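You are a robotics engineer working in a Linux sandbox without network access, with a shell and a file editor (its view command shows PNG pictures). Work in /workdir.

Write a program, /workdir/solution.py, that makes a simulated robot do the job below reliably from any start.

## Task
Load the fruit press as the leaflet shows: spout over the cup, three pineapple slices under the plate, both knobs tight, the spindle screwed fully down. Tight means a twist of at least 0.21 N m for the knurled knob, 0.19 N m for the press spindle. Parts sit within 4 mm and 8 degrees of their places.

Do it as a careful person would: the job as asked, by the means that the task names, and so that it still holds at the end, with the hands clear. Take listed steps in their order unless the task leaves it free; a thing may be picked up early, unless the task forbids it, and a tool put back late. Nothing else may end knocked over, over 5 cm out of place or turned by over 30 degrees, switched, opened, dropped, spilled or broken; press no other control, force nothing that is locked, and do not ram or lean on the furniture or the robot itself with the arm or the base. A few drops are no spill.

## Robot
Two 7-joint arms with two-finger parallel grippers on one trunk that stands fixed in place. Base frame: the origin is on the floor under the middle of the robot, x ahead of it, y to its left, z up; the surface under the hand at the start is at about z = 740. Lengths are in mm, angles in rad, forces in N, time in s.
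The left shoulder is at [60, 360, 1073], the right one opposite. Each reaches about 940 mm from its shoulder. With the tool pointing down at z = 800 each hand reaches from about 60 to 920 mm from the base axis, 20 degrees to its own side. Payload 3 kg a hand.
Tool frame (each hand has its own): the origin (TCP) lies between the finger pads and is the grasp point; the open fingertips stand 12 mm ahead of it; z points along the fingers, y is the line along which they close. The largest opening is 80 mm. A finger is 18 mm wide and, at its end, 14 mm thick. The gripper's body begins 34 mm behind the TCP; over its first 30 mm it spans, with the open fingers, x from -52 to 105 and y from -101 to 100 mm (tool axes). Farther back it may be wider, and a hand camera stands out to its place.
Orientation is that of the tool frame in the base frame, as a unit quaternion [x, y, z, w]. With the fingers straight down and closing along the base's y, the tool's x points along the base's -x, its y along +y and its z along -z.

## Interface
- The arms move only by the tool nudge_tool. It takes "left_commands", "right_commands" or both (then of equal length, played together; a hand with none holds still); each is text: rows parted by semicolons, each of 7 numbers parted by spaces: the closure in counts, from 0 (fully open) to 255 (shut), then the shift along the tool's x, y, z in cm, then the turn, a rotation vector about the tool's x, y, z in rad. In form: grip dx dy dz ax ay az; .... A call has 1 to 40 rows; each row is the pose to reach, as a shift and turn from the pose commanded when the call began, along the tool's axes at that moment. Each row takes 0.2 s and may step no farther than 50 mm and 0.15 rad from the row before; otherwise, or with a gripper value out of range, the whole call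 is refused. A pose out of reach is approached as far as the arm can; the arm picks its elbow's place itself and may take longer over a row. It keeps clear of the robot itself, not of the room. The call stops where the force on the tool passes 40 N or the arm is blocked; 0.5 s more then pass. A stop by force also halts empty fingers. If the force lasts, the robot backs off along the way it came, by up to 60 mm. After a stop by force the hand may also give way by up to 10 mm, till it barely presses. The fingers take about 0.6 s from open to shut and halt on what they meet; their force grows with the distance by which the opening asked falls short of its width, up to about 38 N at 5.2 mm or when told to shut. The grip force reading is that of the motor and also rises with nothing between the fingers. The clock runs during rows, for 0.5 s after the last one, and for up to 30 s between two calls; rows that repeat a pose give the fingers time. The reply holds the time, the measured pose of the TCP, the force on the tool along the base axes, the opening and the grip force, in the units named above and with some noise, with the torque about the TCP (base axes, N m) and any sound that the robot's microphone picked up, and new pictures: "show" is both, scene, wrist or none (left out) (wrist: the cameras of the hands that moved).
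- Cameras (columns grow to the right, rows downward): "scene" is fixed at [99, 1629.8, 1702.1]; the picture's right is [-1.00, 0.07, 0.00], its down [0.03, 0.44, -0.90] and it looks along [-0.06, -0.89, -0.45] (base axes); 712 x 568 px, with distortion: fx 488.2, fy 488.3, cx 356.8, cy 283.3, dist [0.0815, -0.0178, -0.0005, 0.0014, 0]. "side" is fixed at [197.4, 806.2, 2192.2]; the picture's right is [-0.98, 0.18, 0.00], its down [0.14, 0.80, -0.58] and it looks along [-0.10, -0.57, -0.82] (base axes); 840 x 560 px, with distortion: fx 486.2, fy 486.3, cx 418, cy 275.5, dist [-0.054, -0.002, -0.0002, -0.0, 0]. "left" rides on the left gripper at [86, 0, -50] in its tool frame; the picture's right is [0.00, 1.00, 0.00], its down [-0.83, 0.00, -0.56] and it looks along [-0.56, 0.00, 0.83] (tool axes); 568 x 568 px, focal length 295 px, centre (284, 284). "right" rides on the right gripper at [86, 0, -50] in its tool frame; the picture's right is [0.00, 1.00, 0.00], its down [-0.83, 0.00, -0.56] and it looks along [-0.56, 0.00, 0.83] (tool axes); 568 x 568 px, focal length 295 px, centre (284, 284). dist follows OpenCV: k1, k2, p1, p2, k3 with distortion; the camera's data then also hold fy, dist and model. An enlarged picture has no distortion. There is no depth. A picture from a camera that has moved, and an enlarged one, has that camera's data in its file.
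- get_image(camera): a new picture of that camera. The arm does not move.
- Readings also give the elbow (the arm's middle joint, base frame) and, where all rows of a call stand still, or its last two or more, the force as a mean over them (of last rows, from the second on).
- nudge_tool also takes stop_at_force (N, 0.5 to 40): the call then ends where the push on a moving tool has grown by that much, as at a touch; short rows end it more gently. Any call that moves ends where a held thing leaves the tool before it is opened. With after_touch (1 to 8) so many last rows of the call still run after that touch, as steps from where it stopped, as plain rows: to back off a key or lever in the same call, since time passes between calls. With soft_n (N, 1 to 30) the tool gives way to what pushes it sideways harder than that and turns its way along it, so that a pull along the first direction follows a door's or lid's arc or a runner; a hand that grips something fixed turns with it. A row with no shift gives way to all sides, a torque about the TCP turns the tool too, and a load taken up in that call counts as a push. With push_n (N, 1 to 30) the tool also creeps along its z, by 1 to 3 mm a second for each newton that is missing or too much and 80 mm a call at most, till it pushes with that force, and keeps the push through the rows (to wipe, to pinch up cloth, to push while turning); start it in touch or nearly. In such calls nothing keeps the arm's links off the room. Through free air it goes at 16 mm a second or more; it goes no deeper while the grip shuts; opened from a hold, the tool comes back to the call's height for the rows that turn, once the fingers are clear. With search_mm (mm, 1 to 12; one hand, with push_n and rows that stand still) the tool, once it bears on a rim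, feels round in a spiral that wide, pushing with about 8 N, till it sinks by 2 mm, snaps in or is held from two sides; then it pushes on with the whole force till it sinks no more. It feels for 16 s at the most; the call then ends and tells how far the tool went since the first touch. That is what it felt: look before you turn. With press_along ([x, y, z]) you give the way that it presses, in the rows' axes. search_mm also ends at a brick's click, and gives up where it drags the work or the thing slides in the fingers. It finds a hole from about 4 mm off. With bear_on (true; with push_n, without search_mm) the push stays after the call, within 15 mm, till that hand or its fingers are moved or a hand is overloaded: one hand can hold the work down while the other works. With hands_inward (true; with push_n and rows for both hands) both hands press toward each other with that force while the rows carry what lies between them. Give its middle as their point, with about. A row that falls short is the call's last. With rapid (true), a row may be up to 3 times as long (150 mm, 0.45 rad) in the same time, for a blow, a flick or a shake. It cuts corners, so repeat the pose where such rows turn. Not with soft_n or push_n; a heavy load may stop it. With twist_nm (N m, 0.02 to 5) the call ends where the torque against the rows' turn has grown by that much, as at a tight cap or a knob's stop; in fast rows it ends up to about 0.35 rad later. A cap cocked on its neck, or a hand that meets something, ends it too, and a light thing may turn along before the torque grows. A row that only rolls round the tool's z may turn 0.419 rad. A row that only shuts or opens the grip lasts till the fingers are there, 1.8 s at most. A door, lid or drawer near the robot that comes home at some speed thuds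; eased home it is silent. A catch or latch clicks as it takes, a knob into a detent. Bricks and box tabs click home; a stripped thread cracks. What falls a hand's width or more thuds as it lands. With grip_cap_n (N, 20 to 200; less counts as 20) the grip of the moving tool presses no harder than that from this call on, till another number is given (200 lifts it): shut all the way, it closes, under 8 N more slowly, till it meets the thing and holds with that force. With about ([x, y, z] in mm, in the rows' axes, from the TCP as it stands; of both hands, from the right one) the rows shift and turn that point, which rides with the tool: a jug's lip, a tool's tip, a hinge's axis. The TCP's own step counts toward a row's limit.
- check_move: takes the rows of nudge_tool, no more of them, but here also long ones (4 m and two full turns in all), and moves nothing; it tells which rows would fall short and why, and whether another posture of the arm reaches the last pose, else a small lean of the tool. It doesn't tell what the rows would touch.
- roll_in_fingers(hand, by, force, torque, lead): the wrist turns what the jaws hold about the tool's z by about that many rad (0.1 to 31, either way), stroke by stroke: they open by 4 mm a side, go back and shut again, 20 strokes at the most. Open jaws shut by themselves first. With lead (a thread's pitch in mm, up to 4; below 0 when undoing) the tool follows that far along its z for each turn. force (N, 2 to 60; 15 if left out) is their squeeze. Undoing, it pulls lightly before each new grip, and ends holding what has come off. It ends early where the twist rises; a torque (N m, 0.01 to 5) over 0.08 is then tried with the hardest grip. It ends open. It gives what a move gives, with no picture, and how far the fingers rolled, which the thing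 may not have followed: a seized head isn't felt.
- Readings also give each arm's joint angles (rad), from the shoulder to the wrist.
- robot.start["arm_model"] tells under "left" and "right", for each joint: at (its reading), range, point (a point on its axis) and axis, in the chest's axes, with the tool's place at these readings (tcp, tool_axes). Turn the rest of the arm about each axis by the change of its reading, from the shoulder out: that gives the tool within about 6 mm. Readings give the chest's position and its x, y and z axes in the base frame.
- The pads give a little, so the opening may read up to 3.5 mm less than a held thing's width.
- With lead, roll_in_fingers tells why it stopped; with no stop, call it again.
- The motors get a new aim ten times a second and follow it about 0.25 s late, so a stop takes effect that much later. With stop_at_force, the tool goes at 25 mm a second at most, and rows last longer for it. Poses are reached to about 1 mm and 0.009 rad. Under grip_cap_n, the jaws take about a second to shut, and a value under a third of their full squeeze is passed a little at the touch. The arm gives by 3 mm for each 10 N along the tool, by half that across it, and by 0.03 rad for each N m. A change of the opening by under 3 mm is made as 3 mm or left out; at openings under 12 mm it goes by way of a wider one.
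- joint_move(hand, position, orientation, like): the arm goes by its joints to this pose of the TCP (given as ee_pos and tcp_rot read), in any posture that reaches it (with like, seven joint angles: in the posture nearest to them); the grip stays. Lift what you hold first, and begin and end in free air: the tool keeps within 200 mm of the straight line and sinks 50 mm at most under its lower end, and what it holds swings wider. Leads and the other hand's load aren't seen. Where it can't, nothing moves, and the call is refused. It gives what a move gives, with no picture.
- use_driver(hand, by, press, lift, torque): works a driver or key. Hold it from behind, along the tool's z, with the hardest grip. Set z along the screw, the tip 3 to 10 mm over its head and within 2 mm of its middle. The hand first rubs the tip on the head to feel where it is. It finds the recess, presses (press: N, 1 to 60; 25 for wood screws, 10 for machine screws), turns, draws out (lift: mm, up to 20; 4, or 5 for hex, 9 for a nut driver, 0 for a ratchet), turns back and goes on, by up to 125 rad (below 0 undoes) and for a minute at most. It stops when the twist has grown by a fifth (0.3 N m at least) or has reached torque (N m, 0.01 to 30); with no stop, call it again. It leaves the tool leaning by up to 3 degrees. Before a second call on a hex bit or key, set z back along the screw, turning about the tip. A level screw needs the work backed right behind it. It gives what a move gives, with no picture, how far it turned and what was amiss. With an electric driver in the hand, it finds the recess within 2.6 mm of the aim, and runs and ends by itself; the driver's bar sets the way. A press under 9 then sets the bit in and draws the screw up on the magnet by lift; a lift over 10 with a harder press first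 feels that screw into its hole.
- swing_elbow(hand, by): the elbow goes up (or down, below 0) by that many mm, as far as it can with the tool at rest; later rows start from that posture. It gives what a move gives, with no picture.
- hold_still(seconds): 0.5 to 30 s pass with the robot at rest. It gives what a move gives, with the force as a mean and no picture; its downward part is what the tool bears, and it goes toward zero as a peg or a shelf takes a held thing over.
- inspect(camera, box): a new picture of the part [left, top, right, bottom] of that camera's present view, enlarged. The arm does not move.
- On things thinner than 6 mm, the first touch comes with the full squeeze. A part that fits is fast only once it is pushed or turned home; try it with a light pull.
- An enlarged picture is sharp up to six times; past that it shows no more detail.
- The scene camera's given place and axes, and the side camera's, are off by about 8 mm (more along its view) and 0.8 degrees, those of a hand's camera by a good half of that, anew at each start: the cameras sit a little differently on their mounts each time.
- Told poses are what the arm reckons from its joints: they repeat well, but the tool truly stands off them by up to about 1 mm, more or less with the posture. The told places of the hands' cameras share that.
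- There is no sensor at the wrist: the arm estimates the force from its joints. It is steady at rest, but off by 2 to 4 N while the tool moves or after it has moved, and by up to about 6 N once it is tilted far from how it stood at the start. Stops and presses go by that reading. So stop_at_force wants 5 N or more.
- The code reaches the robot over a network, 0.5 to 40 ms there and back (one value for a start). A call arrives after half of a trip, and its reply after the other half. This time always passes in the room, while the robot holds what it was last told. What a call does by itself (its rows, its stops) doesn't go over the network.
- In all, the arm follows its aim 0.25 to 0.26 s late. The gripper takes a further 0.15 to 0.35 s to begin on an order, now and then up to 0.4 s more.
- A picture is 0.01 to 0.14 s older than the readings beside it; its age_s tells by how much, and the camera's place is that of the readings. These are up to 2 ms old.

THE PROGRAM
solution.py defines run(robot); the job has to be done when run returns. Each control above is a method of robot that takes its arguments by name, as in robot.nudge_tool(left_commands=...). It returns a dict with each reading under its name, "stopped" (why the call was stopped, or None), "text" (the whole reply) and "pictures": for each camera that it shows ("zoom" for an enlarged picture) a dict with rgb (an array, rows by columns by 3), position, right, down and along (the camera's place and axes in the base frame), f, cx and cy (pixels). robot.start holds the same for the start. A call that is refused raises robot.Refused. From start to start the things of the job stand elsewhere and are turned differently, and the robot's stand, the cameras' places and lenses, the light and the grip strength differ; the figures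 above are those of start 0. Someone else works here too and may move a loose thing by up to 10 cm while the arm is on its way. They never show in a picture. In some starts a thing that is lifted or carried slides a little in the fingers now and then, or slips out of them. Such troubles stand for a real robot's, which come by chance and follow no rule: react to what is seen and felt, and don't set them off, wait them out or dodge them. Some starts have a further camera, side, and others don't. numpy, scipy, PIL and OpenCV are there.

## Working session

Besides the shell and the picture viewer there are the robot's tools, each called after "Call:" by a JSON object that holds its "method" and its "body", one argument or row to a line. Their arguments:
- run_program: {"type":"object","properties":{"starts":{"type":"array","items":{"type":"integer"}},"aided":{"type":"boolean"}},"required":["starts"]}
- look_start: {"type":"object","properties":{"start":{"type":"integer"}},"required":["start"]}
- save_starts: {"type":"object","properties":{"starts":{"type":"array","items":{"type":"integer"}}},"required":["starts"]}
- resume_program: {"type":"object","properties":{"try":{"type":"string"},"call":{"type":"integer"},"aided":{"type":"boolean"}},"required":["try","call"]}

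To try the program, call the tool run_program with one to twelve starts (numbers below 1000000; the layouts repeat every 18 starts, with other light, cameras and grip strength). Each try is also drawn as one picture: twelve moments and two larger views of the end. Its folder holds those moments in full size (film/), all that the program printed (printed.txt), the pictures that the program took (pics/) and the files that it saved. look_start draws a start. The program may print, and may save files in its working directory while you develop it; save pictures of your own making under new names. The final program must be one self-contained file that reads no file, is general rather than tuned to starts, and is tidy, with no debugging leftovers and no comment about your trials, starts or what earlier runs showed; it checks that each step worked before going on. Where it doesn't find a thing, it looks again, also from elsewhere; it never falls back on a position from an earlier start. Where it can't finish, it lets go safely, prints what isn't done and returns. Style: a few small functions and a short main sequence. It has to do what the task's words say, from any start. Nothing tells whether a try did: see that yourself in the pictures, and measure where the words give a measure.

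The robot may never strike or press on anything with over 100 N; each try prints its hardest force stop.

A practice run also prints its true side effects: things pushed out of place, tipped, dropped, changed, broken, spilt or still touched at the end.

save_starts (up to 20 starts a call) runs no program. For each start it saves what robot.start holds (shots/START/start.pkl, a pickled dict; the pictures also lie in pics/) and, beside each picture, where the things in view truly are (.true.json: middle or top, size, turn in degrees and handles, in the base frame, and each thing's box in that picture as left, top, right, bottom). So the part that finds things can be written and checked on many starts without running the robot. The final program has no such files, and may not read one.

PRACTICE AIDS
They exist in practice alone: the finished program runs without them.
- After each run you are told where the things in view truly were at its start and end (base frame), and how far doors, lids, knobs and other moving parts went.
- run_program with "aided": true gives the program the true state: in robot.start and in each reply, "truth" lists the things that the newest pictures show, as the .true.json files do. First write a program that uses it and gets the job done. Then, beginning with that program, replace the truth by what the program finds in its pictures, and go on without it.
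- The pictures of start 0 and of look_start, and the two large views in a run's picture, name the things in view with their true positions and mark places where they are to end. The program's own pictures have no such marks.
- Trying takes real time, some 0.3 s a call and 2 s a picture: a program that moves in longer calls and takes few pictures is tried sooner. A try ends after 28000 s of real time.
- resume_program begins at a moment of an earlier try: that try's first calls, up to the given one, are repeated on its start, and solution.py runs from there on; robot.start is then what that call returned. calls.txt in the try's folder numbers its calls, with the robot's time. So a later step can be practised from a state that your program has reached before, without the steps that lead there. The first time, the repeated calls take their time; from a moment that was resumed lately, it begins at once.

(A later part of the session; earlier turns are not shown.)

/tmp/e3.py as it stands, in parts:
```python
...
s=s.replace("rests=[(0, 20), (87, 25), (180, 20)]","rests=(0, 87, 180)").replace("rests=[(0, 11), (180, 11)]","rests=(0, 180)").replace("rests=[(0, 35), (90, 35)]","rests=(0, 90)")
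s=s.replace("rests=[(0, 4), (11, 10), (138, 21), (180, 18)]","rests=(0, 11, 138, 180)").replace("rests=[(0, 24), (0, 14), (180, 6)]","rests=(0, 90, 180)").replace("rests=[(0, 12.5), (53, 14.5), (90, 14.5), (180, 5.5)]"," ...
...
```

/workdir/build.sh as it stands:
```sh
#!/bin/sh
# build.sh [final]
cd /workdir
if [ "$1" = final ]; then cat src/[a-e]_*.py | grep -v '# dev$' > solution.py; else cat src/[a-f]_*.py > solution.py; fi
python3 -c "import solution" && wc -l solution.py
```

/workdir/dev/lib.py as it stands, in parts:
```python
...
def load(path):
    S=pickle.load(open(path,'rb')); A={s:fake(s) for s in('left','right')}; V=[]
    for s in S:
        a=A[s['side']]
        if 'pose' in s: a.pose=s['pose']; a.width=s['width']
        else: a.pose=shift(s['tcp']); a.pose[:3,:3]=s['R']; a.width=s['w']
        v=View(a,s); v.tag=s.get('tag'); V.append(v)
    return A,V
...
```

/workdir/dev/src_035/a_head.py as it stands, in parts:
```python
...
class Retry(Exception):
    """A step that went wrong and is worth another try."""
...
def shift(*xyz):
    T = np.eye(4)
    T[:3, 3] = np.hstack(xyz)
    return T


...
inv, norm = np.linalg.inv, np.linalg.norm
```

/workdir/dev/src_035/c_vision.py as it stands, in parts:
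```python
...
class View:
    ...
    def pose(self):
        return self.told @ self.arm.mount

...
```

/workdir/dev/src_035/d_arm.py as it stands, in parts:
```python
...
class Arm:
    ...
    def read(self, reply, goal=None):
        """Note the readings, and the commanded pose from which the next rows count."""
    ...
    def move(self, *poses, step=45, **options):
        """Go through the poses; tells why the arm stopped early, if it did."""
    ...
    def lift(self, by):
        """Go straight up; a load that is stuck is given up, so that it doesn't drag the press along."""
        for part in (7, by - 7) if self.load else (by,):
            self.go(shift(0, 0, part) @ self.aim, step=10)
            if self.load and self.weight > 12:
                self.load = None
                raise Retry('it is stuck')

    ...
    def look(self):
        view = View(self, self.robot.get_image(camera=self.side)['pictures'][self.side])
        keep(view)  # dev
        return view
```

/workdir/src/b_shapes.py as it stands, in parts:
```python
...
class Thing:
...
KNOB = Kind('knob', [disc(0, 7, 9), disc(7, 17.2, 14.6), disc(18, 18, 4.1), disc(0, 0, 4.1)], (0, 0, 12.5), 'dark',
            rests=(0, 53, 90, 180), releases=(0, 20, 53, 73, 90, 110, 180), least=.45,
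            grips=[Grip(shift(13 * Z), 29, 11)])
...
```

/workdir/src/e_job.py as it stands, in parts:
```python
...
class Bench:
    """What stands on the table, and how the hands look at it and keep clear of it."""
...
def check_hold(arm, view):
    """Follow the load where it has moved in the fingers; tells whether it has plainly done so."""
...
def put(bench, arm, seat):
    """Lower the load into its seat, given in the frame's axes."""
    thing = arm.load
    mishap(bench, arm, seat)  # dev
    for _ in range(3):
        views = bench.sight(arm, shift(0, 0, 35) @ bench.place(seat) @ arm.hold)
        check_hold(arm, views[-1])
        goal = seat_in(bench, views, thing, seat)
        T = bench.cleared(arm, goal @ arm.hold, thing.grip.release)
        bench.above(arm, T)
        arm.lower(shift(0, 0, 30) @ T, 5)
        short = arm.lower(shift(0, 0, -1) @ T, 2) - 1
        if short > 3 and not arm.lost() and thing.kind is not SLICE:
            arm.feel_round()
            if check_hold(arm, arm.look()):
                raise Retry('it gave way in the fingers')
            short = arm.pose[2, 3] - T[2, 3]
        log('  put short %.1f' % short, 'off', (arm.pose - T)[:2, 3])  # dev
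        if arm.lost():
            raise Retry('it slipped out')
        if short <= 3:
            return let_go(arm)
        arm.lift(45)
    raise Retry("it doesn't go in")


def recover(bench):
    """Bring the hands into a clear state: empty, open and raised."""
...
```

View /tmp/m.png

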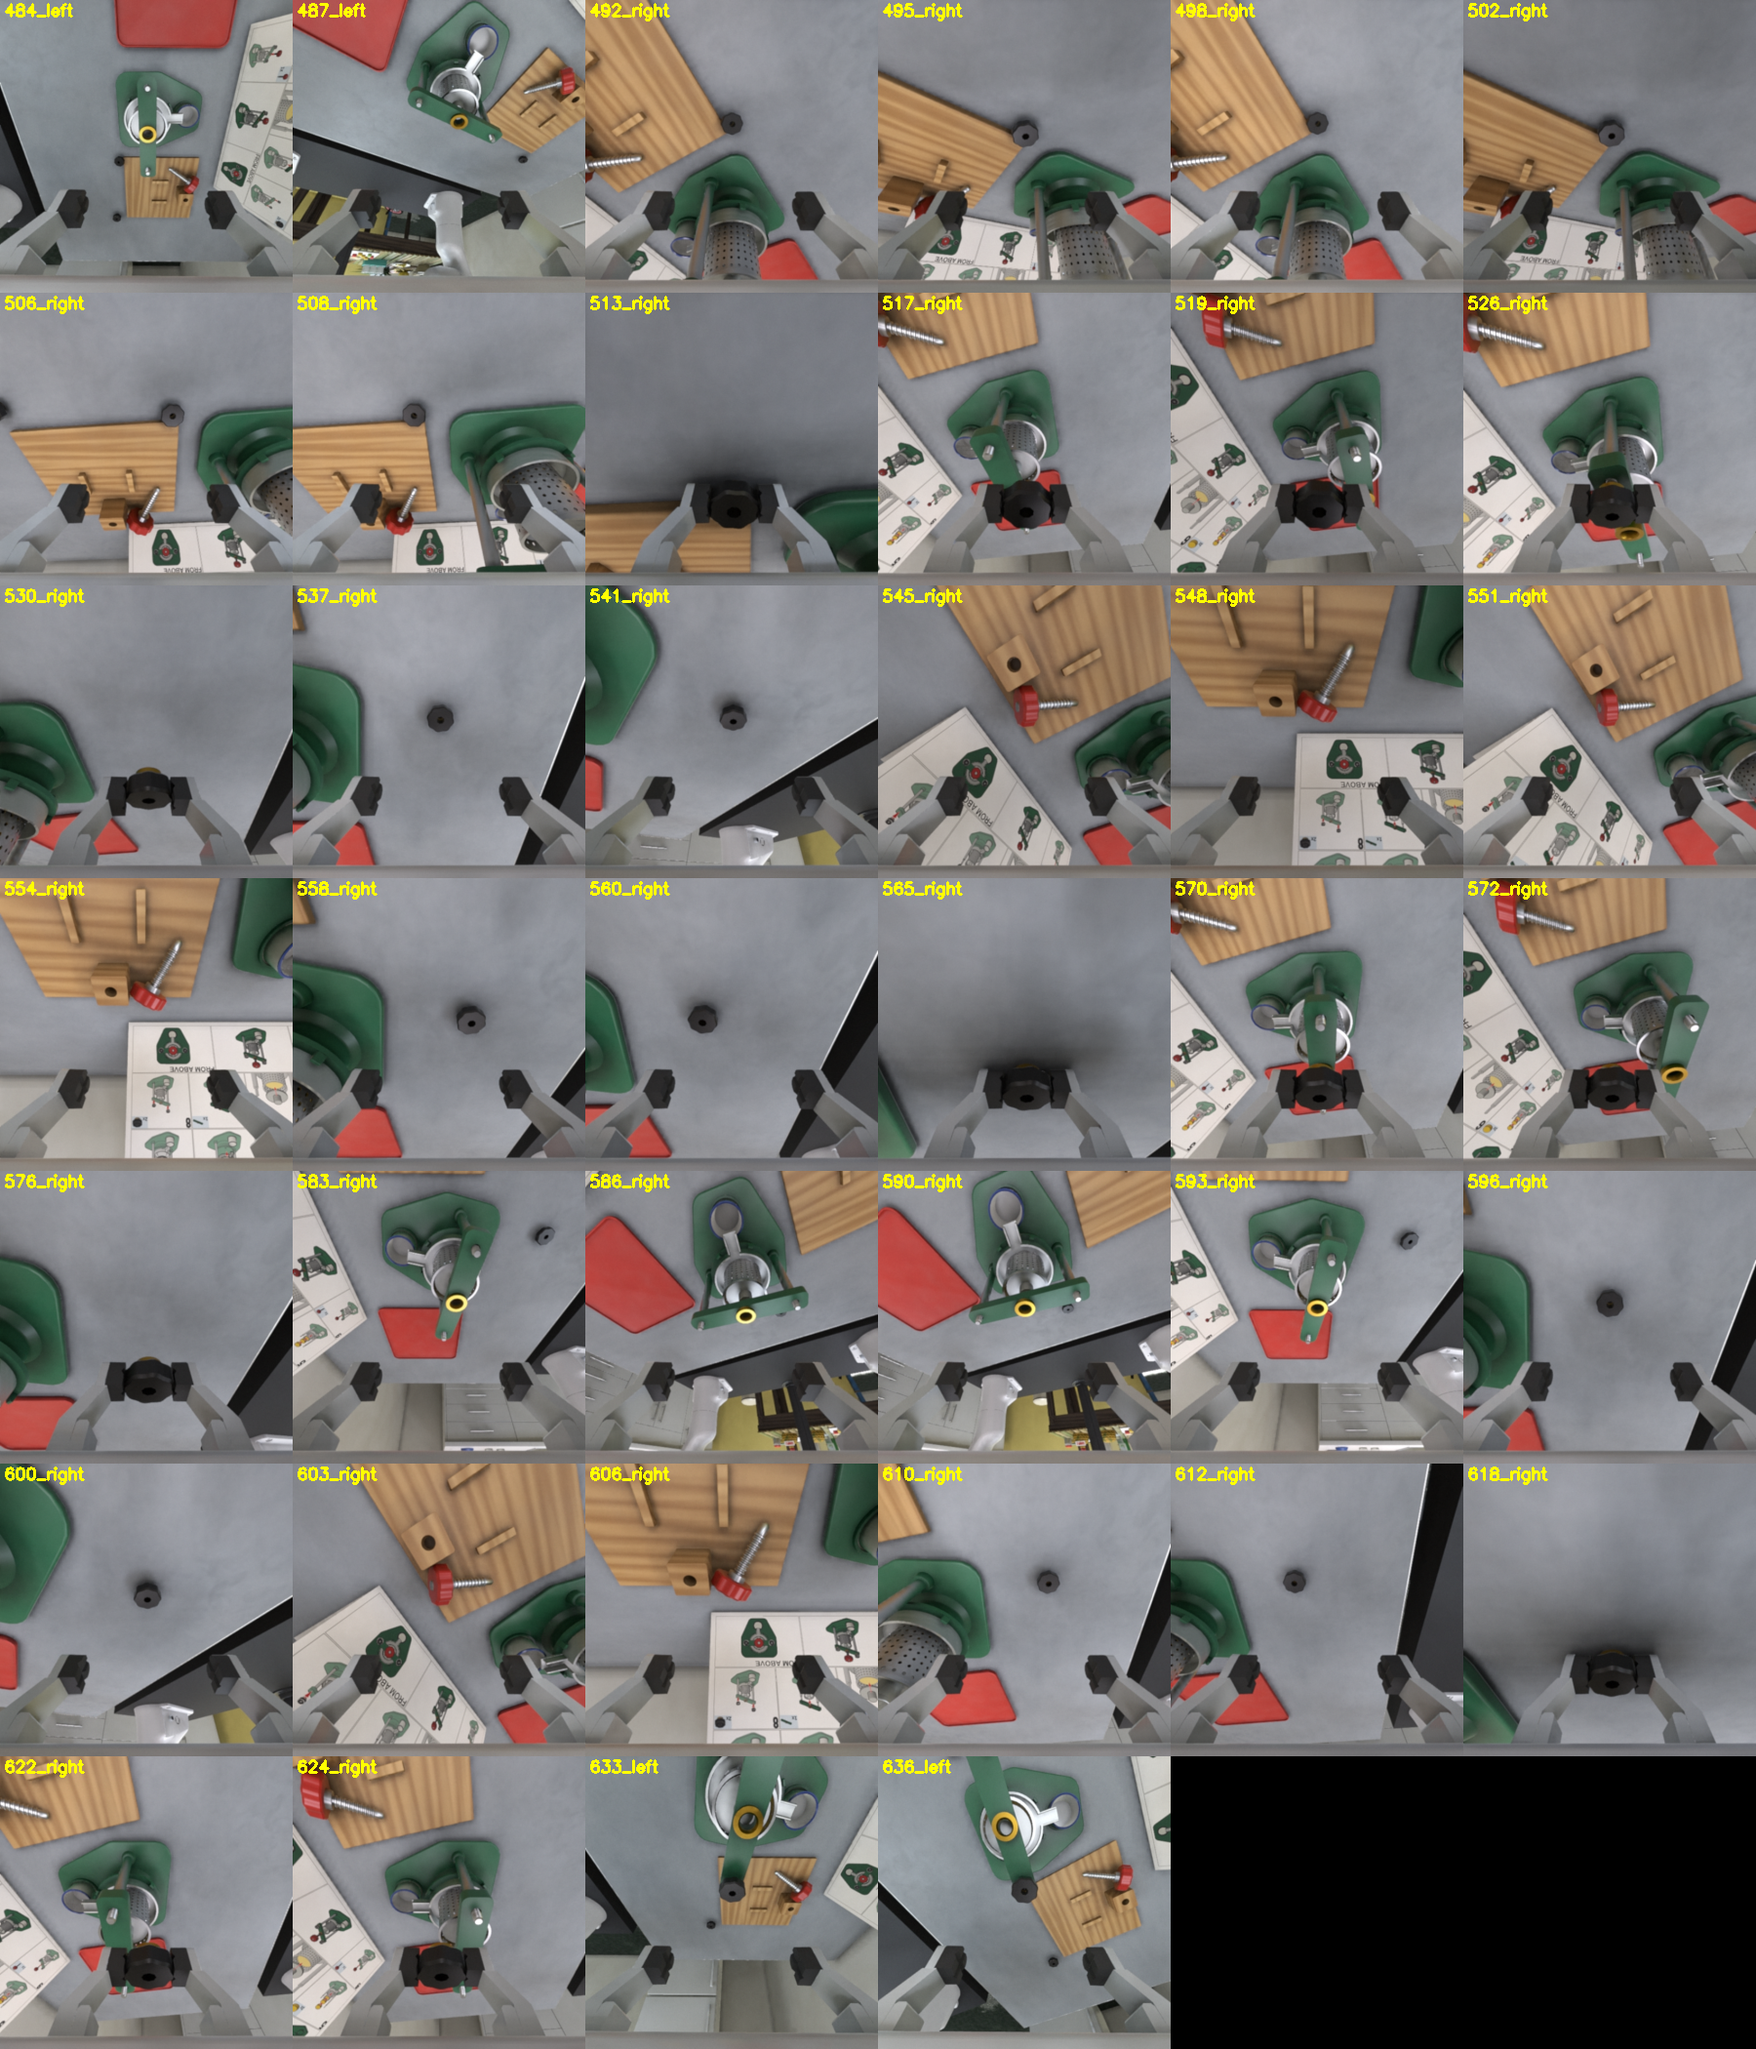

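```bash
cd /workdir; cat src/d_arm.py; cat dev/rs.sh; sed -n 1,40p dev/t30.py
```

```text
# ---------------------------------------------------------------- arms

SPAN = 715          # from shoulder to wrist, a little short of where the elbow snaps through


class Arm:
    def __init__(self, robot, side):
        self.robot, self.side, self.sign = robot, side, 1 if side == 'left' else -1
        self.shoulder = np.add(robot.start['chest position'], robot.start['arm_model'][side]['point'][0])
        self.park = shift(400, 450 * self.sign, 1080) @ DOWN
        self.posture = robot.start[side + '_joint angles']
        self.mount, self.grip = np.eye(4), 0
        self.load = self.hold = None            # the thing in the fingers, and the tool's pose in its frame
        self.origin = None                      # the pose from which the load was taken
        self.seeming = None                     # the load's pose in the tool's frame, as the camera has it
        self.read(robot.start)

    def read(self, reply, goal=None):
        """Note the readings, and the commanded pose from which the next rows count."""
        self.pose = shift(reply[self.side + '_ee_pos'])
        self.pose[:3, :3] = Rotation.from_quat(reply[self.side + '_tcp_rot']).as_matrix()
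        self.width, self.joints, self.aim = reply[self.side + '_width'], reply[self.side + '_joint angles'], self.pose
        self.weight = -reply[self.side + '_contact_force'][2]
        trace(self, goal)  # dev
        if goal is not None and not reply['stopped']:
            miss = inv(goal) @ self.pose
            if norm(miss[:3, 3]) < 2.5 and norm(rotvec(miss)) < 1.5:
                self.aim = goal @ shift(miss[:3, 3] / 4) @ turn(rotvec(miss), 1 / 4)
        if self.load:
            self.load.pose = self.pose @ inv(self.hold)
        return reply['stopped']

    def wrist(self, T):
        """Roughly where the wrist joint stands with the tool at T (one pose or many)."""
        along = T[..., :3, 2]
        behind = T[..., :3, 3] - 207 * along
        return behind + 88 * unit(np.cross(along, np.cross(self.shoulder - behind, along)))

    def strain(self, T):
        """How awkward the poses are for this arm; infinite where they are out of its range."""
        out, z, x = T[..., :3, 3] - self.shoulder, T[..., :3, 2], T[..., :3, 0]
        flat = x[..., :2] - z[..., :2] * x[..., 2:] / (z[..., 2:] - 1.000001)
        heading = np.degrees(np.arctan2(-flat[..., 1], -flat[..., 0]) - np.arctan2(out[..., 1], out[..., 0]))
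        heading = abs((heading + 45 * self.sign + 180) % 360 - 180)
        lean, wrist = np.degrees(np.arccos(-z[..., 2].clip(-1, 1))), self.wrist(T)
        span = norm(wrist - self.shoulder, axis=-1)
        off_other_arm = norm(wrist[..., :2] - self.shoulder[:2] * [1, -1], axis=-1)
        cost = (heading / 90) ** 2 + (lean / 20) ** 2 + ((span - span.clip(330, 580)) / 50) ** 2
        return np.where((heading < 158) & (lean < 80) & (span < SPAN - 1) & (off_other_arm > 260), cost, np.inf)

    def angles(self, T):
        """Position, lean and heading, the heading counted within the wrist's range."""
        lean = swing(-Z, T[:3, 2])
        middle = bearing(T[:3, 3] - self.shoulder) - 45 * self.sign
        heading = bearing((turn(lean, -1) @ T @ DOWN)[:3, 0])
        return np.r_[T[:3, 3], lean, (heading - middle + 180) % 360 - 180 + middle]

    def within(self, T):
        """The pose, drawn toward the shoulder where it would overstretch the arm."""
        out = self.wrist(T) - self.shoulder
        excess = norm(out[:2]) - np.sqrt(max(SPAN ** 2 - out[2] ** 2, 0))
        return shift(-max(excess, 0) * unit(out[:2]), 0) @ T

    def path(self, poses, step, degrees):
        out = []
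        for a, b in itertools.pairwise([self.angles(T) for T in [self.aim, *poses]]):
            turned = norm((b - a)[3:6]) + abs(b - a)[6]
            n = int(max(norm((b - a)[:3]) / step, turned / degrees)) + 1
            out += [shift(v[:3]) @ turn(v[3:6], 1) @ turn(Z, v[6]) @ DOWN for v in np.linspace(a, b, n + 1)[1:]]
        return [self.within(T) for T in out]

    def rows(self, poses):
        rows, last = [], np.zeros(3)
        for T in poses:
            D = inv(self.aim) @ T
            w = np.radians(rotvec(D))
            last = min(w, w - 2 * np.pi * unit(w), key=lambda v: norm(v - last))
            rows.append('%d %.3f %.3f %.3f %.5f %.5f %.5f' % (self.grip, *D[:3, 3] / 10, *last))
        return {self.side + '_commands': ';'.join(rows)}

    def reaches(self, *poses):
        try:
            text = self.robot.check_move(**self.rows(self.path(poses, 400, 60)))['text']
            if 'every row is in reach' not in text: print(self.side, 'from', self.angles(self.aim), 'to', self.angles(poses[-1]), '%.1f' % self.strain(poses[-1]), len(self.path(poses, 400, 60)), text, file=open('reach.txt', 'a'))  # dev
            return 'every row is in reach' in text
        except self.robot.Refused:
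            return False

    def move(self, *poses, step=45, **options):
        """Go through the poses; tells why the arm stopped early, if it did."""
        path = self.path(poses, step, 8)
        path.append(path[-1])
        for i in range(0, len(path), 40):
            part = path[i:i + 40]
            stopped = self.read(self.robot.nudge_tool(**self.rows(part), **options), part[-1])
            if stopped:
                log('   stop', self.side, stopped, self.pose[:3, 3], 'of', part[-1][:3, 3], 'w', self.width)  # dev
                return stopped
            if norm((self.pose - part[-1])[:3, 3]) > 25:
                return 'the arm falls short'

    def go(self, *poses, **options):
        stopped = self.move(*poses, **options)
        if stopped:
            raise Retry(stopped)

    def lift(self, by):
        """Go straight up; a load that is stuck is given up, so that it doesn't drag the press along."""
        for part in (7, by - 7) if self.load else (by,):
            self.go(shift(0, 0, part) @ self.aim, step=10)
            if self.load and self.weight > 12:
                self.load = None
                raise Retry('it is stuck')

    def lower(self, T, step):
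        """Feel the way straight down to T; tells by how much the hand stopped short."""
        for force in (6, 10):
            if not self.move(T, step=step, stop_at_force=force) or self.pose[2, 3] < T[2, 3] + 2.5 or self.lost():
                break
        return self.pose[2, 3] - T[2, 3]

    def feel_round(self):
        """Press the load down and feel round for the way into its seat."""
        down = (-self.aim[2, :3]).round(4).tolist()
        self.read(self.robot.nudge_tool(**self.rows([self.aim] * 3), push_n=10, search_mm=3, press_along=down))
        log('  search', DEV['last']['text'].split('first touch')[-1][:120].replace(chr(10), ' '))  # dev

    def lost(self):
        return self.load and not self.load.grip.holds(self.width, 5)

    def open_to(self, width, **options):
        self.grip = round(255 * (1 - min(width, 80) / 80))
        self.read(self.robot.nudge_tool(**self.rows([self.aim]), **options), self.aim)

    def cramped(self):
        """Whether the elbow has drifted far to a side or has snapped through."""
        return abs(self.joints[2]) > .7 or self.joints[3] < .5

    def unwind(self):
        """Take the parking pose in a posture like the one at the start."""
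        place, quaternion = self.park[:3, 3].tolist(), Rotation.from_matrix(self.park[:3, :3]).as_quat().tolist()
        log('  unwind', self.side, self.joints)  # dev
        with contextlib.suppress(self.robot.Refused):
            self.read(self.robot.joint_move(hand=self.side, position=place, orientation=quaternion, like=self.posture))
        log('  unwound', self.joints)  # dev

    def twist(self, by, lead, torque):
        """Turn the screw between the fingers; tells whether it was stopped by that torque."""
        stopped = self.read(self.robot.roll_in_fingers(hand=self.side, by=by, lead=lead, torque=torque))
        log('  roll', torque, stopped, DEV['last'].get('fingers rolled'), DEV['last'].get('strokes'), self.pose[:3, 3], self.width)  # dev
        self.grip = round(255 * (1 - self.width / 80))
        return 'torque' in (stopped or '')

    def look(self):
        view = View(self, self.robot.get_image(camera=self.side)['pictures'][self.side])
        keep(view)  # dev
        return view
#!/bin/sh
# rs.sh FILE : solution.py = dev build + resume harness + FILE (defines run)
cd /workdir; cat src/[a-f]_*.py dev/rs_head.py dev/$1 > solution.py; python3 -c "import solution" && echo built
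from rb import *
# examine() offline on every logged close look of a run
for run in sys.argv[1:]:
    b,V=rebuild(run,10**6); slab=[t for t in b.things if t.kind.name=='leaflet']; out=[]
    for line in open(f'/workdir/runs/{run}/log.txt'):
        w=line.split()
        if w[2]!='track' or w[3]=='frame': continue
        n=int(w[0]); vs=[px(v) for v in V if v.n<=n][-2:]
        b.things=slab+vs[-1].things; kind=KINDS[{'crossbar':'crossbar'}.get(w[3],w[3])]
        key=np.array(line.split('[')[1].split(']')[0].split(),float)
        t=min(b.all(kind),key=lambda t:norm(t.key-key)); b.views_of=lambda *a:vs
        best,_=b.examine(t,shift(0,0,152) if kind is BAR else None)
        if kind is BAR:
            tr=[x for v in vs for x in v.d['truth'] if 'crossbar' in x['name']]
            out.append((n,round(float(best.score),2),int(tilt(best.pose)),int((bearing(best.pose[:3,0])-tr[-1]['yaw']+180)%360-180)))
    print(run,out,flush=True)
```

```bash
cd /workdir; cat > dev/mont138b.py <<'EOF'
import sys,json,glob,numpy as np,cv2
d='runs/043_start138/pics/'
ims=[]
for n in (517,519,526,530,537,570):
    im=cv2.imread(d+'%d_right.png'%n)
    j=json.load(open(d+'%d_right.json'%n))
    print(n,j.get('position'),j.get('along'))
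    cv2.putText(im,str(n),(4,16),0,0.55,(0,255,255),2)
    ims.append(im)
cv2.imwrite('/tmp/m.png',np.vstack([np.hstack(ims[i:i+3]) for i in range(0,len(ims),3)]))
EOF
python3 dev/mont138b.py
```

```text
517 [506.2, -199.9, 1011.5] [0.1389, 0.543, -0.8282]
519 [568.4, -215.5, 1011.1] [0.1405, 0.5425, -0.8282]
526 [536.7, -210.3, 976.9] [0.1385, 0.5444, -0.8274]
530 [337.9, -188.4, 877.5] [0.1561, 0.5994, -0.7851]
537 [360.9, -160.0, 913.3] [0.0001, 0.4117, -0.9113]
570 [506.6, -201.1, 1012.1] [0.1411, 0.5469, -0.8252]
```

View /tmp/m.png

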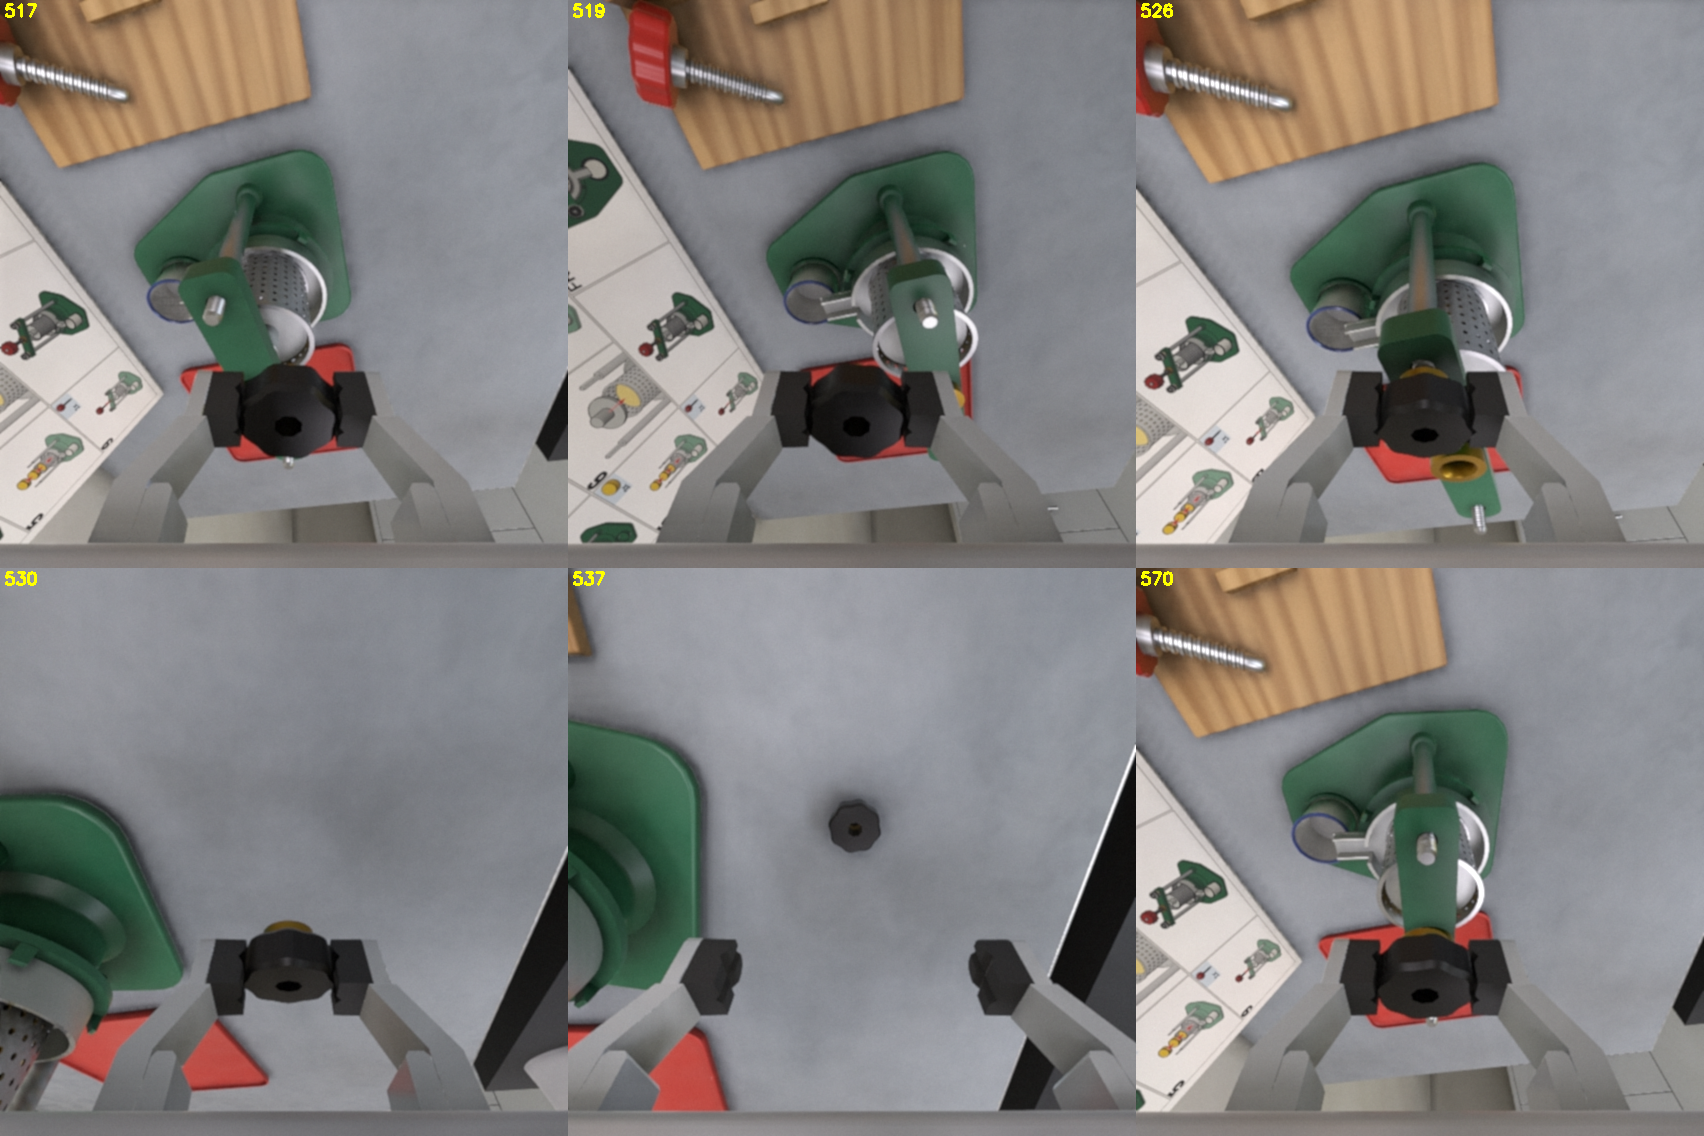

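```bash
cd /workdir; cat dev/rs_head.py; cat src/f_dev.py; ls dev | tr '\n' ' '
```

```text
def resumed(robot, run, n):
    import glob
    f = open('/workdir/runs/%s/views.pkl' % run, 'rb'); V = []
    with contextlib.suppress(EOFError):
        while True: V.append(pickle.load(f))
    st = int(run.split('start')[1]); now = robot.hold_still(seconds=.5)
    class R:
        start = {**pickle.load(open('/workdir/shots/%d/start.pkl' % (st % 18), 'rb')), **now}
        def __getattr__(s, k): return getattr(robot, k)
    bench = Bench(R()); dev_start(bench.robot, bench)
    v = [v for v in V if v['n'] <= n][-1]
    pts, bench.spots = pickle.load(open('/workdir/runs/%s/cal.pkl' % run, 'rb'))
    K = {k.name: k for k, _ in STOCK}
    bench.things = leaflet(pts, 740) + [Thing(K[k], T) for k, T in v['things'] if k in K]; bench.table = v['table']
    for t in bench.things: t.score = .6
    for a in bench.arms:
        a.mount = [w for w in V if w['things'] and w['side'] == a.side][0]['mount']
        a.posture = pickle.load(open('/workdir/shots/%d/start.pkl' % (st % 18), 'rb'))[a.side + '_joint angles']
        a.grip = 0 if a.width > 79 else 255
    return bench


import pickle, time  # dev
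DEV = {}  # dev
np.set_printoptions(precision=1, suppress=True, linewidth=200)  # dev
def dev_start(robot, bench):  # dev
    DEV.update(bench=bench, t=0, n=0, truth=[], t0=time.time())  # dev
    class Spy:  # dev
        def __getattr__(s, name):  # dev
            f = getattr(robot, name)  # dev
            if name in ('start', 'Refused'): return f  # dev
            def g(**k):  # dev
                DEV['n'] += 1  # dev
                r = f(**k)  # dev
                DEV['last'] = r; DEV['t'] = r.get('time', DEV['t']); DEV['truth'] = r.get('truth') or DEV['truth']  # dev
                if r.get('stopped') or r.get('sound'): open('texts.txt', 'a').write('%d %s\n' % (DEV['n'], r['text']))  # dev
                return r  # dev
            return g  # dev
    bench.robot = Spy()  # dev
    for a in bench.arms: a.robot = bench.robot  # dev
def log(*a):  # dev
    print('%4d %4.0f' % (DEV.get('n', 0), DEV.get('t', 0)), *a, file=open('log.txt', 'a') if 'n' in DEV else None)  # dev
def said(t):  # dev
    s = '%s %.2f %s t%.1f' % (t.kind.name, t.score, t.key, tilt(t.pose))  # dev
    m = carry(t.pose, t.kind.middle)  # dev
    tr = [x for x in DEV.get('truth', []) if t.kind.name in x['name']]  # dev
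    if tr:  # dev
        x = min(tr, key=lambda x: norm(m - x['centre']))  # dev
        s += ' [err %s t%d]' % (m - x['centre'], x['tilt'])  # dev
    return s  # dev
def delta(arm, a, b):  # dev
    R = arm.pose[:3, :3]  # dev
    return np.r_[(a.key - b.key) @ R, rotvec(a.pose @ inv(b.pose)) @ R]  # dev
def keep(v):  # dev
    b = DEV['bench']  # dev
    pickle.dump(dict(n=DEV['n'], side=v.arm.side, pose=v.tool, width=v.width, told=v.told, f=v.f, centre=v.centre, mount=v.arm.mount, table=b.table, truth=DEV['truth'],  # dev
        load=b.things.index(v.arm.load) if v.arm.load else None, things=[(t.kind.name, t.pose) for t in b.things]), open('views.pkl', 'ab'))  # dev
def trace(arm, goal):  # dev
    if 'n' in DEV: print(DEV['n'], arm.side, arm.angles(arm.pose), arm.joints, arm.width, DEV['last'].get(arm.side + '_contact_force'), 'miss %.1f' % norm((goal - arm.pose)[:3, 3]) if goal is not None else '', file=open('trace.txt', 'a'))  # dev
DROPS = 0  # dev
def mishap(bench, arm, seat):  # dev
    import os  # dev
    rng = DEV.setdefault('rng', np.random.default_rng(int(sum(bench.robot.start['left_ee_pos']) * 10)))  # dev
    t = arm.load  # dev
    if not DROPS or hasattr(t, 'dropped'): return  # dev
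    t.dropped = 1  # dev
    if rng.random() > {SLICE: .3, KNOB: .4}.get(t.kind, .6): return  # dev
    T = bench.cleared(arm, shift(0, 0, 35) @ bench.place(seat) @ arm.hold @ shift(0, 32, 0), arm.width, 16)  # dev
    path = arm.path([T], 10, 5); f = rng.uniform(.2, 1.1); P = path[min(int(f * len(path)), len(path) - 1)]  # dev
    bench.travel(arm, bench.cleared(arm, at_height(P, T[2, 3]), arm.width, 16))  # dev
    arm.open_to(80); arm.open_to(0); log('DROP', t.kind.name, '%.2f' % f, arm.pose[:3, 3])  # dev
    raise Retry('test drop')  # dev
X0.pkl base.py calib0.py calib1.py d3.py ed.py final_035.py final_043.py lg.sh lib.py m1.py m2.py m3.py m4.py mc.py mc1.txt mc2.txt mc3.txt meas.py mont138.py mont138b.py mv.py o1.txt o2.txt p1.py p2.py pics q1.py rb.py rs.sh rs_head.py runs rv.py sh.py sheet.py shots sol_017.py sol_020.py sol_021.py sol_022.py sol_023.py sol_024.py sol_025.py sol_026.py sol_029.py sol_032.py sol_033.py src_024 src_035 st1.py survey1.py t1.py t10.py t11.py t12.py t13.py t14.py t15.py t2.py t20.py t21.py t22.py t23.py t24.py t25.py t26.py t27.py t28.py t29.py t3.py t30.py t31.py t32.py t33.py t34.py t4.py t5.py t6.py t7.py t8.py t9.py tune.py x1.py x2.py x3.py x4.py 
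```

```bash
cd /workdir; cat > dev/x5.py <<'EOF'
def run(robot):
    arm = Arm(robot, 'right'); arm.grip = 255
    def show(tag):
        r = robot.hold_still(seconds=.6); arm.read(r, arm.aim)
        p = robot.get_image(camera='right')
        tr = [(x['name'], x['centre'], x['tilt'], x['yaw']) for x in p.get('truth', []) if 'knob' in x['name'] or 'frame' in x['name']]
        print(tag, arm.pose[:3, 3], r['right_contact_force'], r['right_torque'], arm.width, tr)
    show('start')
    for i in range(10):
        arm.move(shift(0, 0, 3.5) @ arm.aim, step=3.5); show(i)
EOF
dev/rs.sh x5.py; sed -n 475,486p runs/043_start138/calls.txt
```

```text
built
475 698.6 s nudge_tool
476 698.6 s get_image
477 700.2 s nudge_tool
478 701.3 s nudge_tool
479 704.6 s nudge_tool
480 706.1 s nudge_tool
481 710.2 s nudge_tool
482 710.2 s get_image
483 712.5 s hold_still
484 713.9 s check_move
485 717.1 s nudge_tool
486 717.1 s get_image
```

Call:
{"method": "resume_program", "body": {
  "try": "043_start138",
  "call": 484,
  "aided": true
}}

```text
start 138: the program ran to its end; ended at 737 s after 32 calls; force stops 0; side effects: none; picture: runs/044_start138/film.png
truly, at the start (base frame, mm): fruit press frame middle [587.0, -56.0, 829.0], turned 91.0 degrees; juice cup middle [588.0, 301.0, 764.0], turned -67.0 degrees; spouted juice pan middle [647.0, 157.0, 755.0], turned -90.0 degrees; perforated sleeve middle [685.0, 265.0, 779.0], turned -90.0 degrees; pineapple slice middle [427.0, 336.0, 748.0], turned -46.0 degrees; pineapple slice middle [372.0, 190.0, 748.0], turned -31.0 degrees; pineapple slice middle [522.0, 134.0, 752.0], turned 70.0 degrees; press plate middle [501.0, -323.0, 761.0], turned -43.0 degrees; press crossbar middle [600.0, -305.0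, 770.0], turned -90.0 degrees; knurled knob middle [479.0, -195.0, 751.0], turned 38.0 degrees; knurled knob middle [455.0, -425.0, 749.0], turned -100.0 degrees; press spindle middle [661.0, -235.0, 767.0], turned 154.0 degrees; press parts board middle [600.0, -305.0, 765.0], turned -90.0 degrees; red press tray middle [610.0, 215.0, 745.0], turned -90.0 degrees; fruit press leaflet middle [867.0, -81.0, 873.0], turned -90.0 degrees
truly, at the end (base frame, mm): fruit press frame middle [584.0, -65.0, 829.0], turned 90.0 degrees; juice cup middle [647.0, -64.0, 772.0], turned -32.0 degrees; spouted juice pan middle [568.0, -65.0, 807.0], turned 88.0 degrees; perforated sleeve middle [553.0, -65.0, 835.0], turned -106.0 degrees; pineapple slice middle [553.0, -62.0, 846.0], turned -83.0 degrees; pineapple slice middle [554.0, -63.0, 829.0], turned -67.0 degrees; pineapple slice middle [553.0, -64.0, 812.0], turned 54.0 degrees; press plate middle [555.0, -64.0, 866.0], turned -29.0 degrees; press crossbar middle [553.0, -65.0, 902.0], turned 90.0 degrees; knurled knob middle [554.0, -133.0, 922.0], turned 98.0 degrees; knurled knob middle [455.0, -425.0, 749.0], turned -100.0 degrees; press spindle middle [659.0, -239.0, 767.0], turned -172.0 degrees; press parts board middle [600.0, -305.0, 765.0], turned -90.0 degrees; fruit press leaflet middle [867.0, -81.0, 873.0], turned -90.0 degrees; red press tray middle [610.0, 215.0, 745.0], turned -90.0 degrees
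ed knob', [455.0, -425.0, 749.0], 0, -100.0)]
0 [ 557.8 -126.4  926.5] [1.2, -0.2, -6.7] [0.1, 0.01, 0.21] 27.7 [('fruit press frame', [587.0, -56.0, 829.0], 0, 91.0), ('knurled knob', [558.0, -124.0, 922.0], 0, 98.0), ('knurled knob', [455.0, -425.0, 749.0], 0, -100.0)]
1 [ 557.8 -126.4  926.6] [4.0, 1.3, -16.1] [0.1, -0.05, 0.24] 27.7 [('fruit press frame', [587.0, -56.0, 829.0], 0, 91.0), ('knurled knob', [558.0, -124.0, 922.0], 0, 98.0), ('knurled knob', [455.0, -425.0, 749.0], 0, -100.0)]
2 [ 557.3 -126.2  927. ] [3.0, 1.8, -20.9] [0.0, 0.04, 0.19] 27.7 [('fruit press frame', [587.0, -56.0, 829.0], 0, 91.0), ('knurled knob', [558.0, -124.0, 923.0], 0, 98.0), ('knurled knob', [455.0, -425.0, 749.0], 0, -100.0)]
3 [ 556.8 -126.4  930.9] [1.7, 3.7, -24.2] [0.03, 0.12, 0.19] 27.7 [('fruit press frame', [587.0, -56.0, 829.0], 0, 90.0), ('knurled knob', [557.0, -124.0, 923.0], 0, 98.0), ('knurled knob', [455.0, -425.0, 749.0], 0, -100.0)]
4 [ 556.5 -125.9  935.7] [1.2, 2.8, -21.9] [0.03, -0.02, 0.04] 27.5 [('fruit press frame', [586.0, -56.0, 830.0], 1, 90.0), ('knurled knob', [557.0, -123.0, 924.0], 1, 98.0), ('knurled knob', [455.0, -425.0, 749.0], 0, -100.0)]
5 [ 555.8 -125.5  936.8] [0.4, 4.8, -26.0] [-0.04, 0.03, 0.07] 27.5 [('fruit press frame', [586.0, -57.0, 830.0], 1, 90.0), ('knurled knob', [557.0, -123.0, 925.0], 1, 98.0), ('knurled knob', [455.0, -425.0, 749.0], 0, -100.0)]
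6 [ 556.5 -125.6  939.5] [0.9, 5.6, -27.0] [-0.11, 0.03, 0.25] 27.5 [('fruit press frame', [586.0, -58.0, 831.0], 2, 90.0), ('knurled knob', [557.0, -123.0, 927.0], 2, 98.0), ('knurled knob', [455.0, -425.0, 749.0], 0, -100.0)]
7 [ 555.9 -126.5  947.5] [-5.0, -0.1, -18.4] [-0.08, 0.11, 0.14] 27.3 [('fruit press frame', [585.0, -60.0, 832.0], 3, 90.0), ('knurled knob', [556.0, -123.0, 929.0], 3, 98.0), ('knurled knob', [455.0, -425.0, 749.0], 0, -100.0)]
   0    0    stop right stopped in row 3 (right hand): the held thing left the tool; the commanded pose is now the measured one [ 558.2 -126.1  958.3] of [ 555.9 -126.5  951. ] w 17.6
8 [ 557.9 -126.   958.5] [0.0, 0.4, 0.8] [-0.13, -0.12, 0.03] 0.0 [('fruit press frame', [584.0, -65.0, 829.0], 0, 90.0), ('knurled knob', [554.0, -133.0, 922.0], 0, 98.0), ('knurled knob', [455.0, -425.0, 749.0], 0, -100.0)]
9 [ 557.9 -126.2  962. ] [0.4, 0.1, 1.2] [0.01, 0.07, 0.18] 0.0 [('fruit press frame', [584.0, -65.0, 829.0], 0, 90.0), ('knurled knob', [554.0, -133.0, 922.0], 0, 98.0), ('knurled knob', [455.0, -425.0, 749.0], 0, -100.0)]
```

```bash
cd /workdir; python3 - <<'EOF'
import re
p='src/e_job.py'; s=open(p).read()
a="""            if check_hold(arm, arm.look()):
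                raise Retry('it gave way in the fingers')
"""
b="""            if check_hold(arm, arm.look()):
                arm.lift(45)
                raise Retry('it gave way in the fingers')
"""
assert s.count(a)==1; open(p,'w').write(s.replace(a,b))
p='src/d_arm.py'; s=open(p).read()
a="for part in (7, by - 7) if self.load else (by,):"
b="for part in (7, 5, by - 12) if self.load else (by,):"
assert s.count(a)==1; open(p,'w').write(s.replace(a,b))
EOF
grep -n "\.lift(" src/*.py
cat > dev/x5.py <<'EOF'
def run(robot):
    bench = Bench(robot); arm = bench.arms[1]; arm.grip = 255; bench.arms[0].grip = 0
    knob = Thing(KNOB, shift(558, -124, 913)); knob.grip = KNOB.grips[0]
    arm.load, arm.hold = knob, inv(knob.pose) @ arm.pose
    try:
        arm.lift(45)
    except Retry as why:
        print('retry', why, arm.weight, arm.pose[:3, 3])
    recover(bench)
    print(arm.pose[:3, 3], arm.width)
EOF
dev/rs.sh x5.py
```

```text
src/e_job.py:446:    arm.lift(40)
src/e_job.py:474:    arm.lift(45)
src/e_job.py:514:                arm.lift(45)
src/e_job.py:522:        arm.lift(45)
src/e_job.py:539:            arm.lift(45)
src/e_job.py:564:        arm.lift(70)
src/e_job.py:587:    arm.lift(70)
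src/e_job.py:686:    arm.lift(45)
built
```

Call:
{"method": "resume_program", "body": {
  "try": "043_start138",
  "call": 484
}}

```text
start 138: the program ran to its end; ended at 718 s after 3 calls; force stops 0; side effects: none; picture: runs/045_start138/film.png
truly, at the start (base frame, mm): fruit press frame middle [587.0, -56.0, 829.0], turned 91.0 degrees; juice cup middle [588.0, 301.0, 764.0], turned -67.0 degrees; spouted juice pan middle [647.0, 157.0, 755.0], turned -90.0 degrees; perforated sleeve middle [685.0, 265.0, 779.0], turned -90.0 degrees; pineapple slice middle [427.0, 336.0, 748.0], turned -46.0 degrees; pineapple slice middle [372.0, 190.0, 748.0], turned -31.0 degrees; pineapple slice middle [522.0, 134.0, 752.0], turned 70.0 degrees; press plate middle [501.0, -323.0, 761.0], turned -43.0 degrees; press crossbar middle [600.0, -305.0, 770.0], turned -90.0 degrees; knurled knob middle [479.0, -195.0, 751.0], turned 38.0 degrees; knurled knob middle [455.0, -425.0, 749.0], turned -100.0 degrees; press spindle middle [661.0, -235.0, 767.0], turned 154.0 degrees; press parts board middle [600.0, -305.0, 765.0], turned -90.0 degrees; red press tray middle [610.0, 215.0, 745.0], turned -90.0 degrees; fruit press leaflet middle [867.0, -81.0, 873.0], turned -90.0 degrees
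truly, at the end (base frame, mm): fruit press frame middle [587.0, -56.0, 829.0], turned 91.0 degrees; juice cup middle [649.0, -55.0, 772.0], turned -31.0 degrees; spouted juice pan middle [572.0, -56.0, 807.0], turned 91.0 degrees; perforated sleeve middle [558.0, -58.0, 835.0], turned -104.0 degrees; press plate middle [557.0, -58.0, 866.0], turned -27.0 degrees; press crossbar middle [557.0, -56.0, 902.0], turned 91.0 degrees; knurled knob middle [558.0, -124.0, 922.0], turned 98.0 degrees; knurled knob middle [455.0, -425.0, 749.0], turned -100.0 degrees; press spindle middle [659.0, -239.0, 767.0], turned -172.0 degrees; press parts board middle [600.0, -305.0, 765.0], turned -90.0 degrees; fruit press leaflet middle [867.0, -81.0, 873.0], turned -90.0 degrees; red press tray middle [610.0, 215.0, 745.0], turned -90.0 degrees
retry it is stuck 12.6 [ 557.8 -126.4  926.6]
[ 557.8 -126.   978.6] 34.8
```

```bash
cd /workdir; ./build.sh final; cp solution.py dev/final_046.py; diff dev/final_043.py solution.py; wc -l solution.py
```

```text
1489 solution.py
730c730
<         for part in (7, by - 7) if self.load else (by,):
---
>         for part in (7, 5, by - 12) if self.load else (by,):
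1274a1275
>                 arm.lift(45)
1489 solution.py
```

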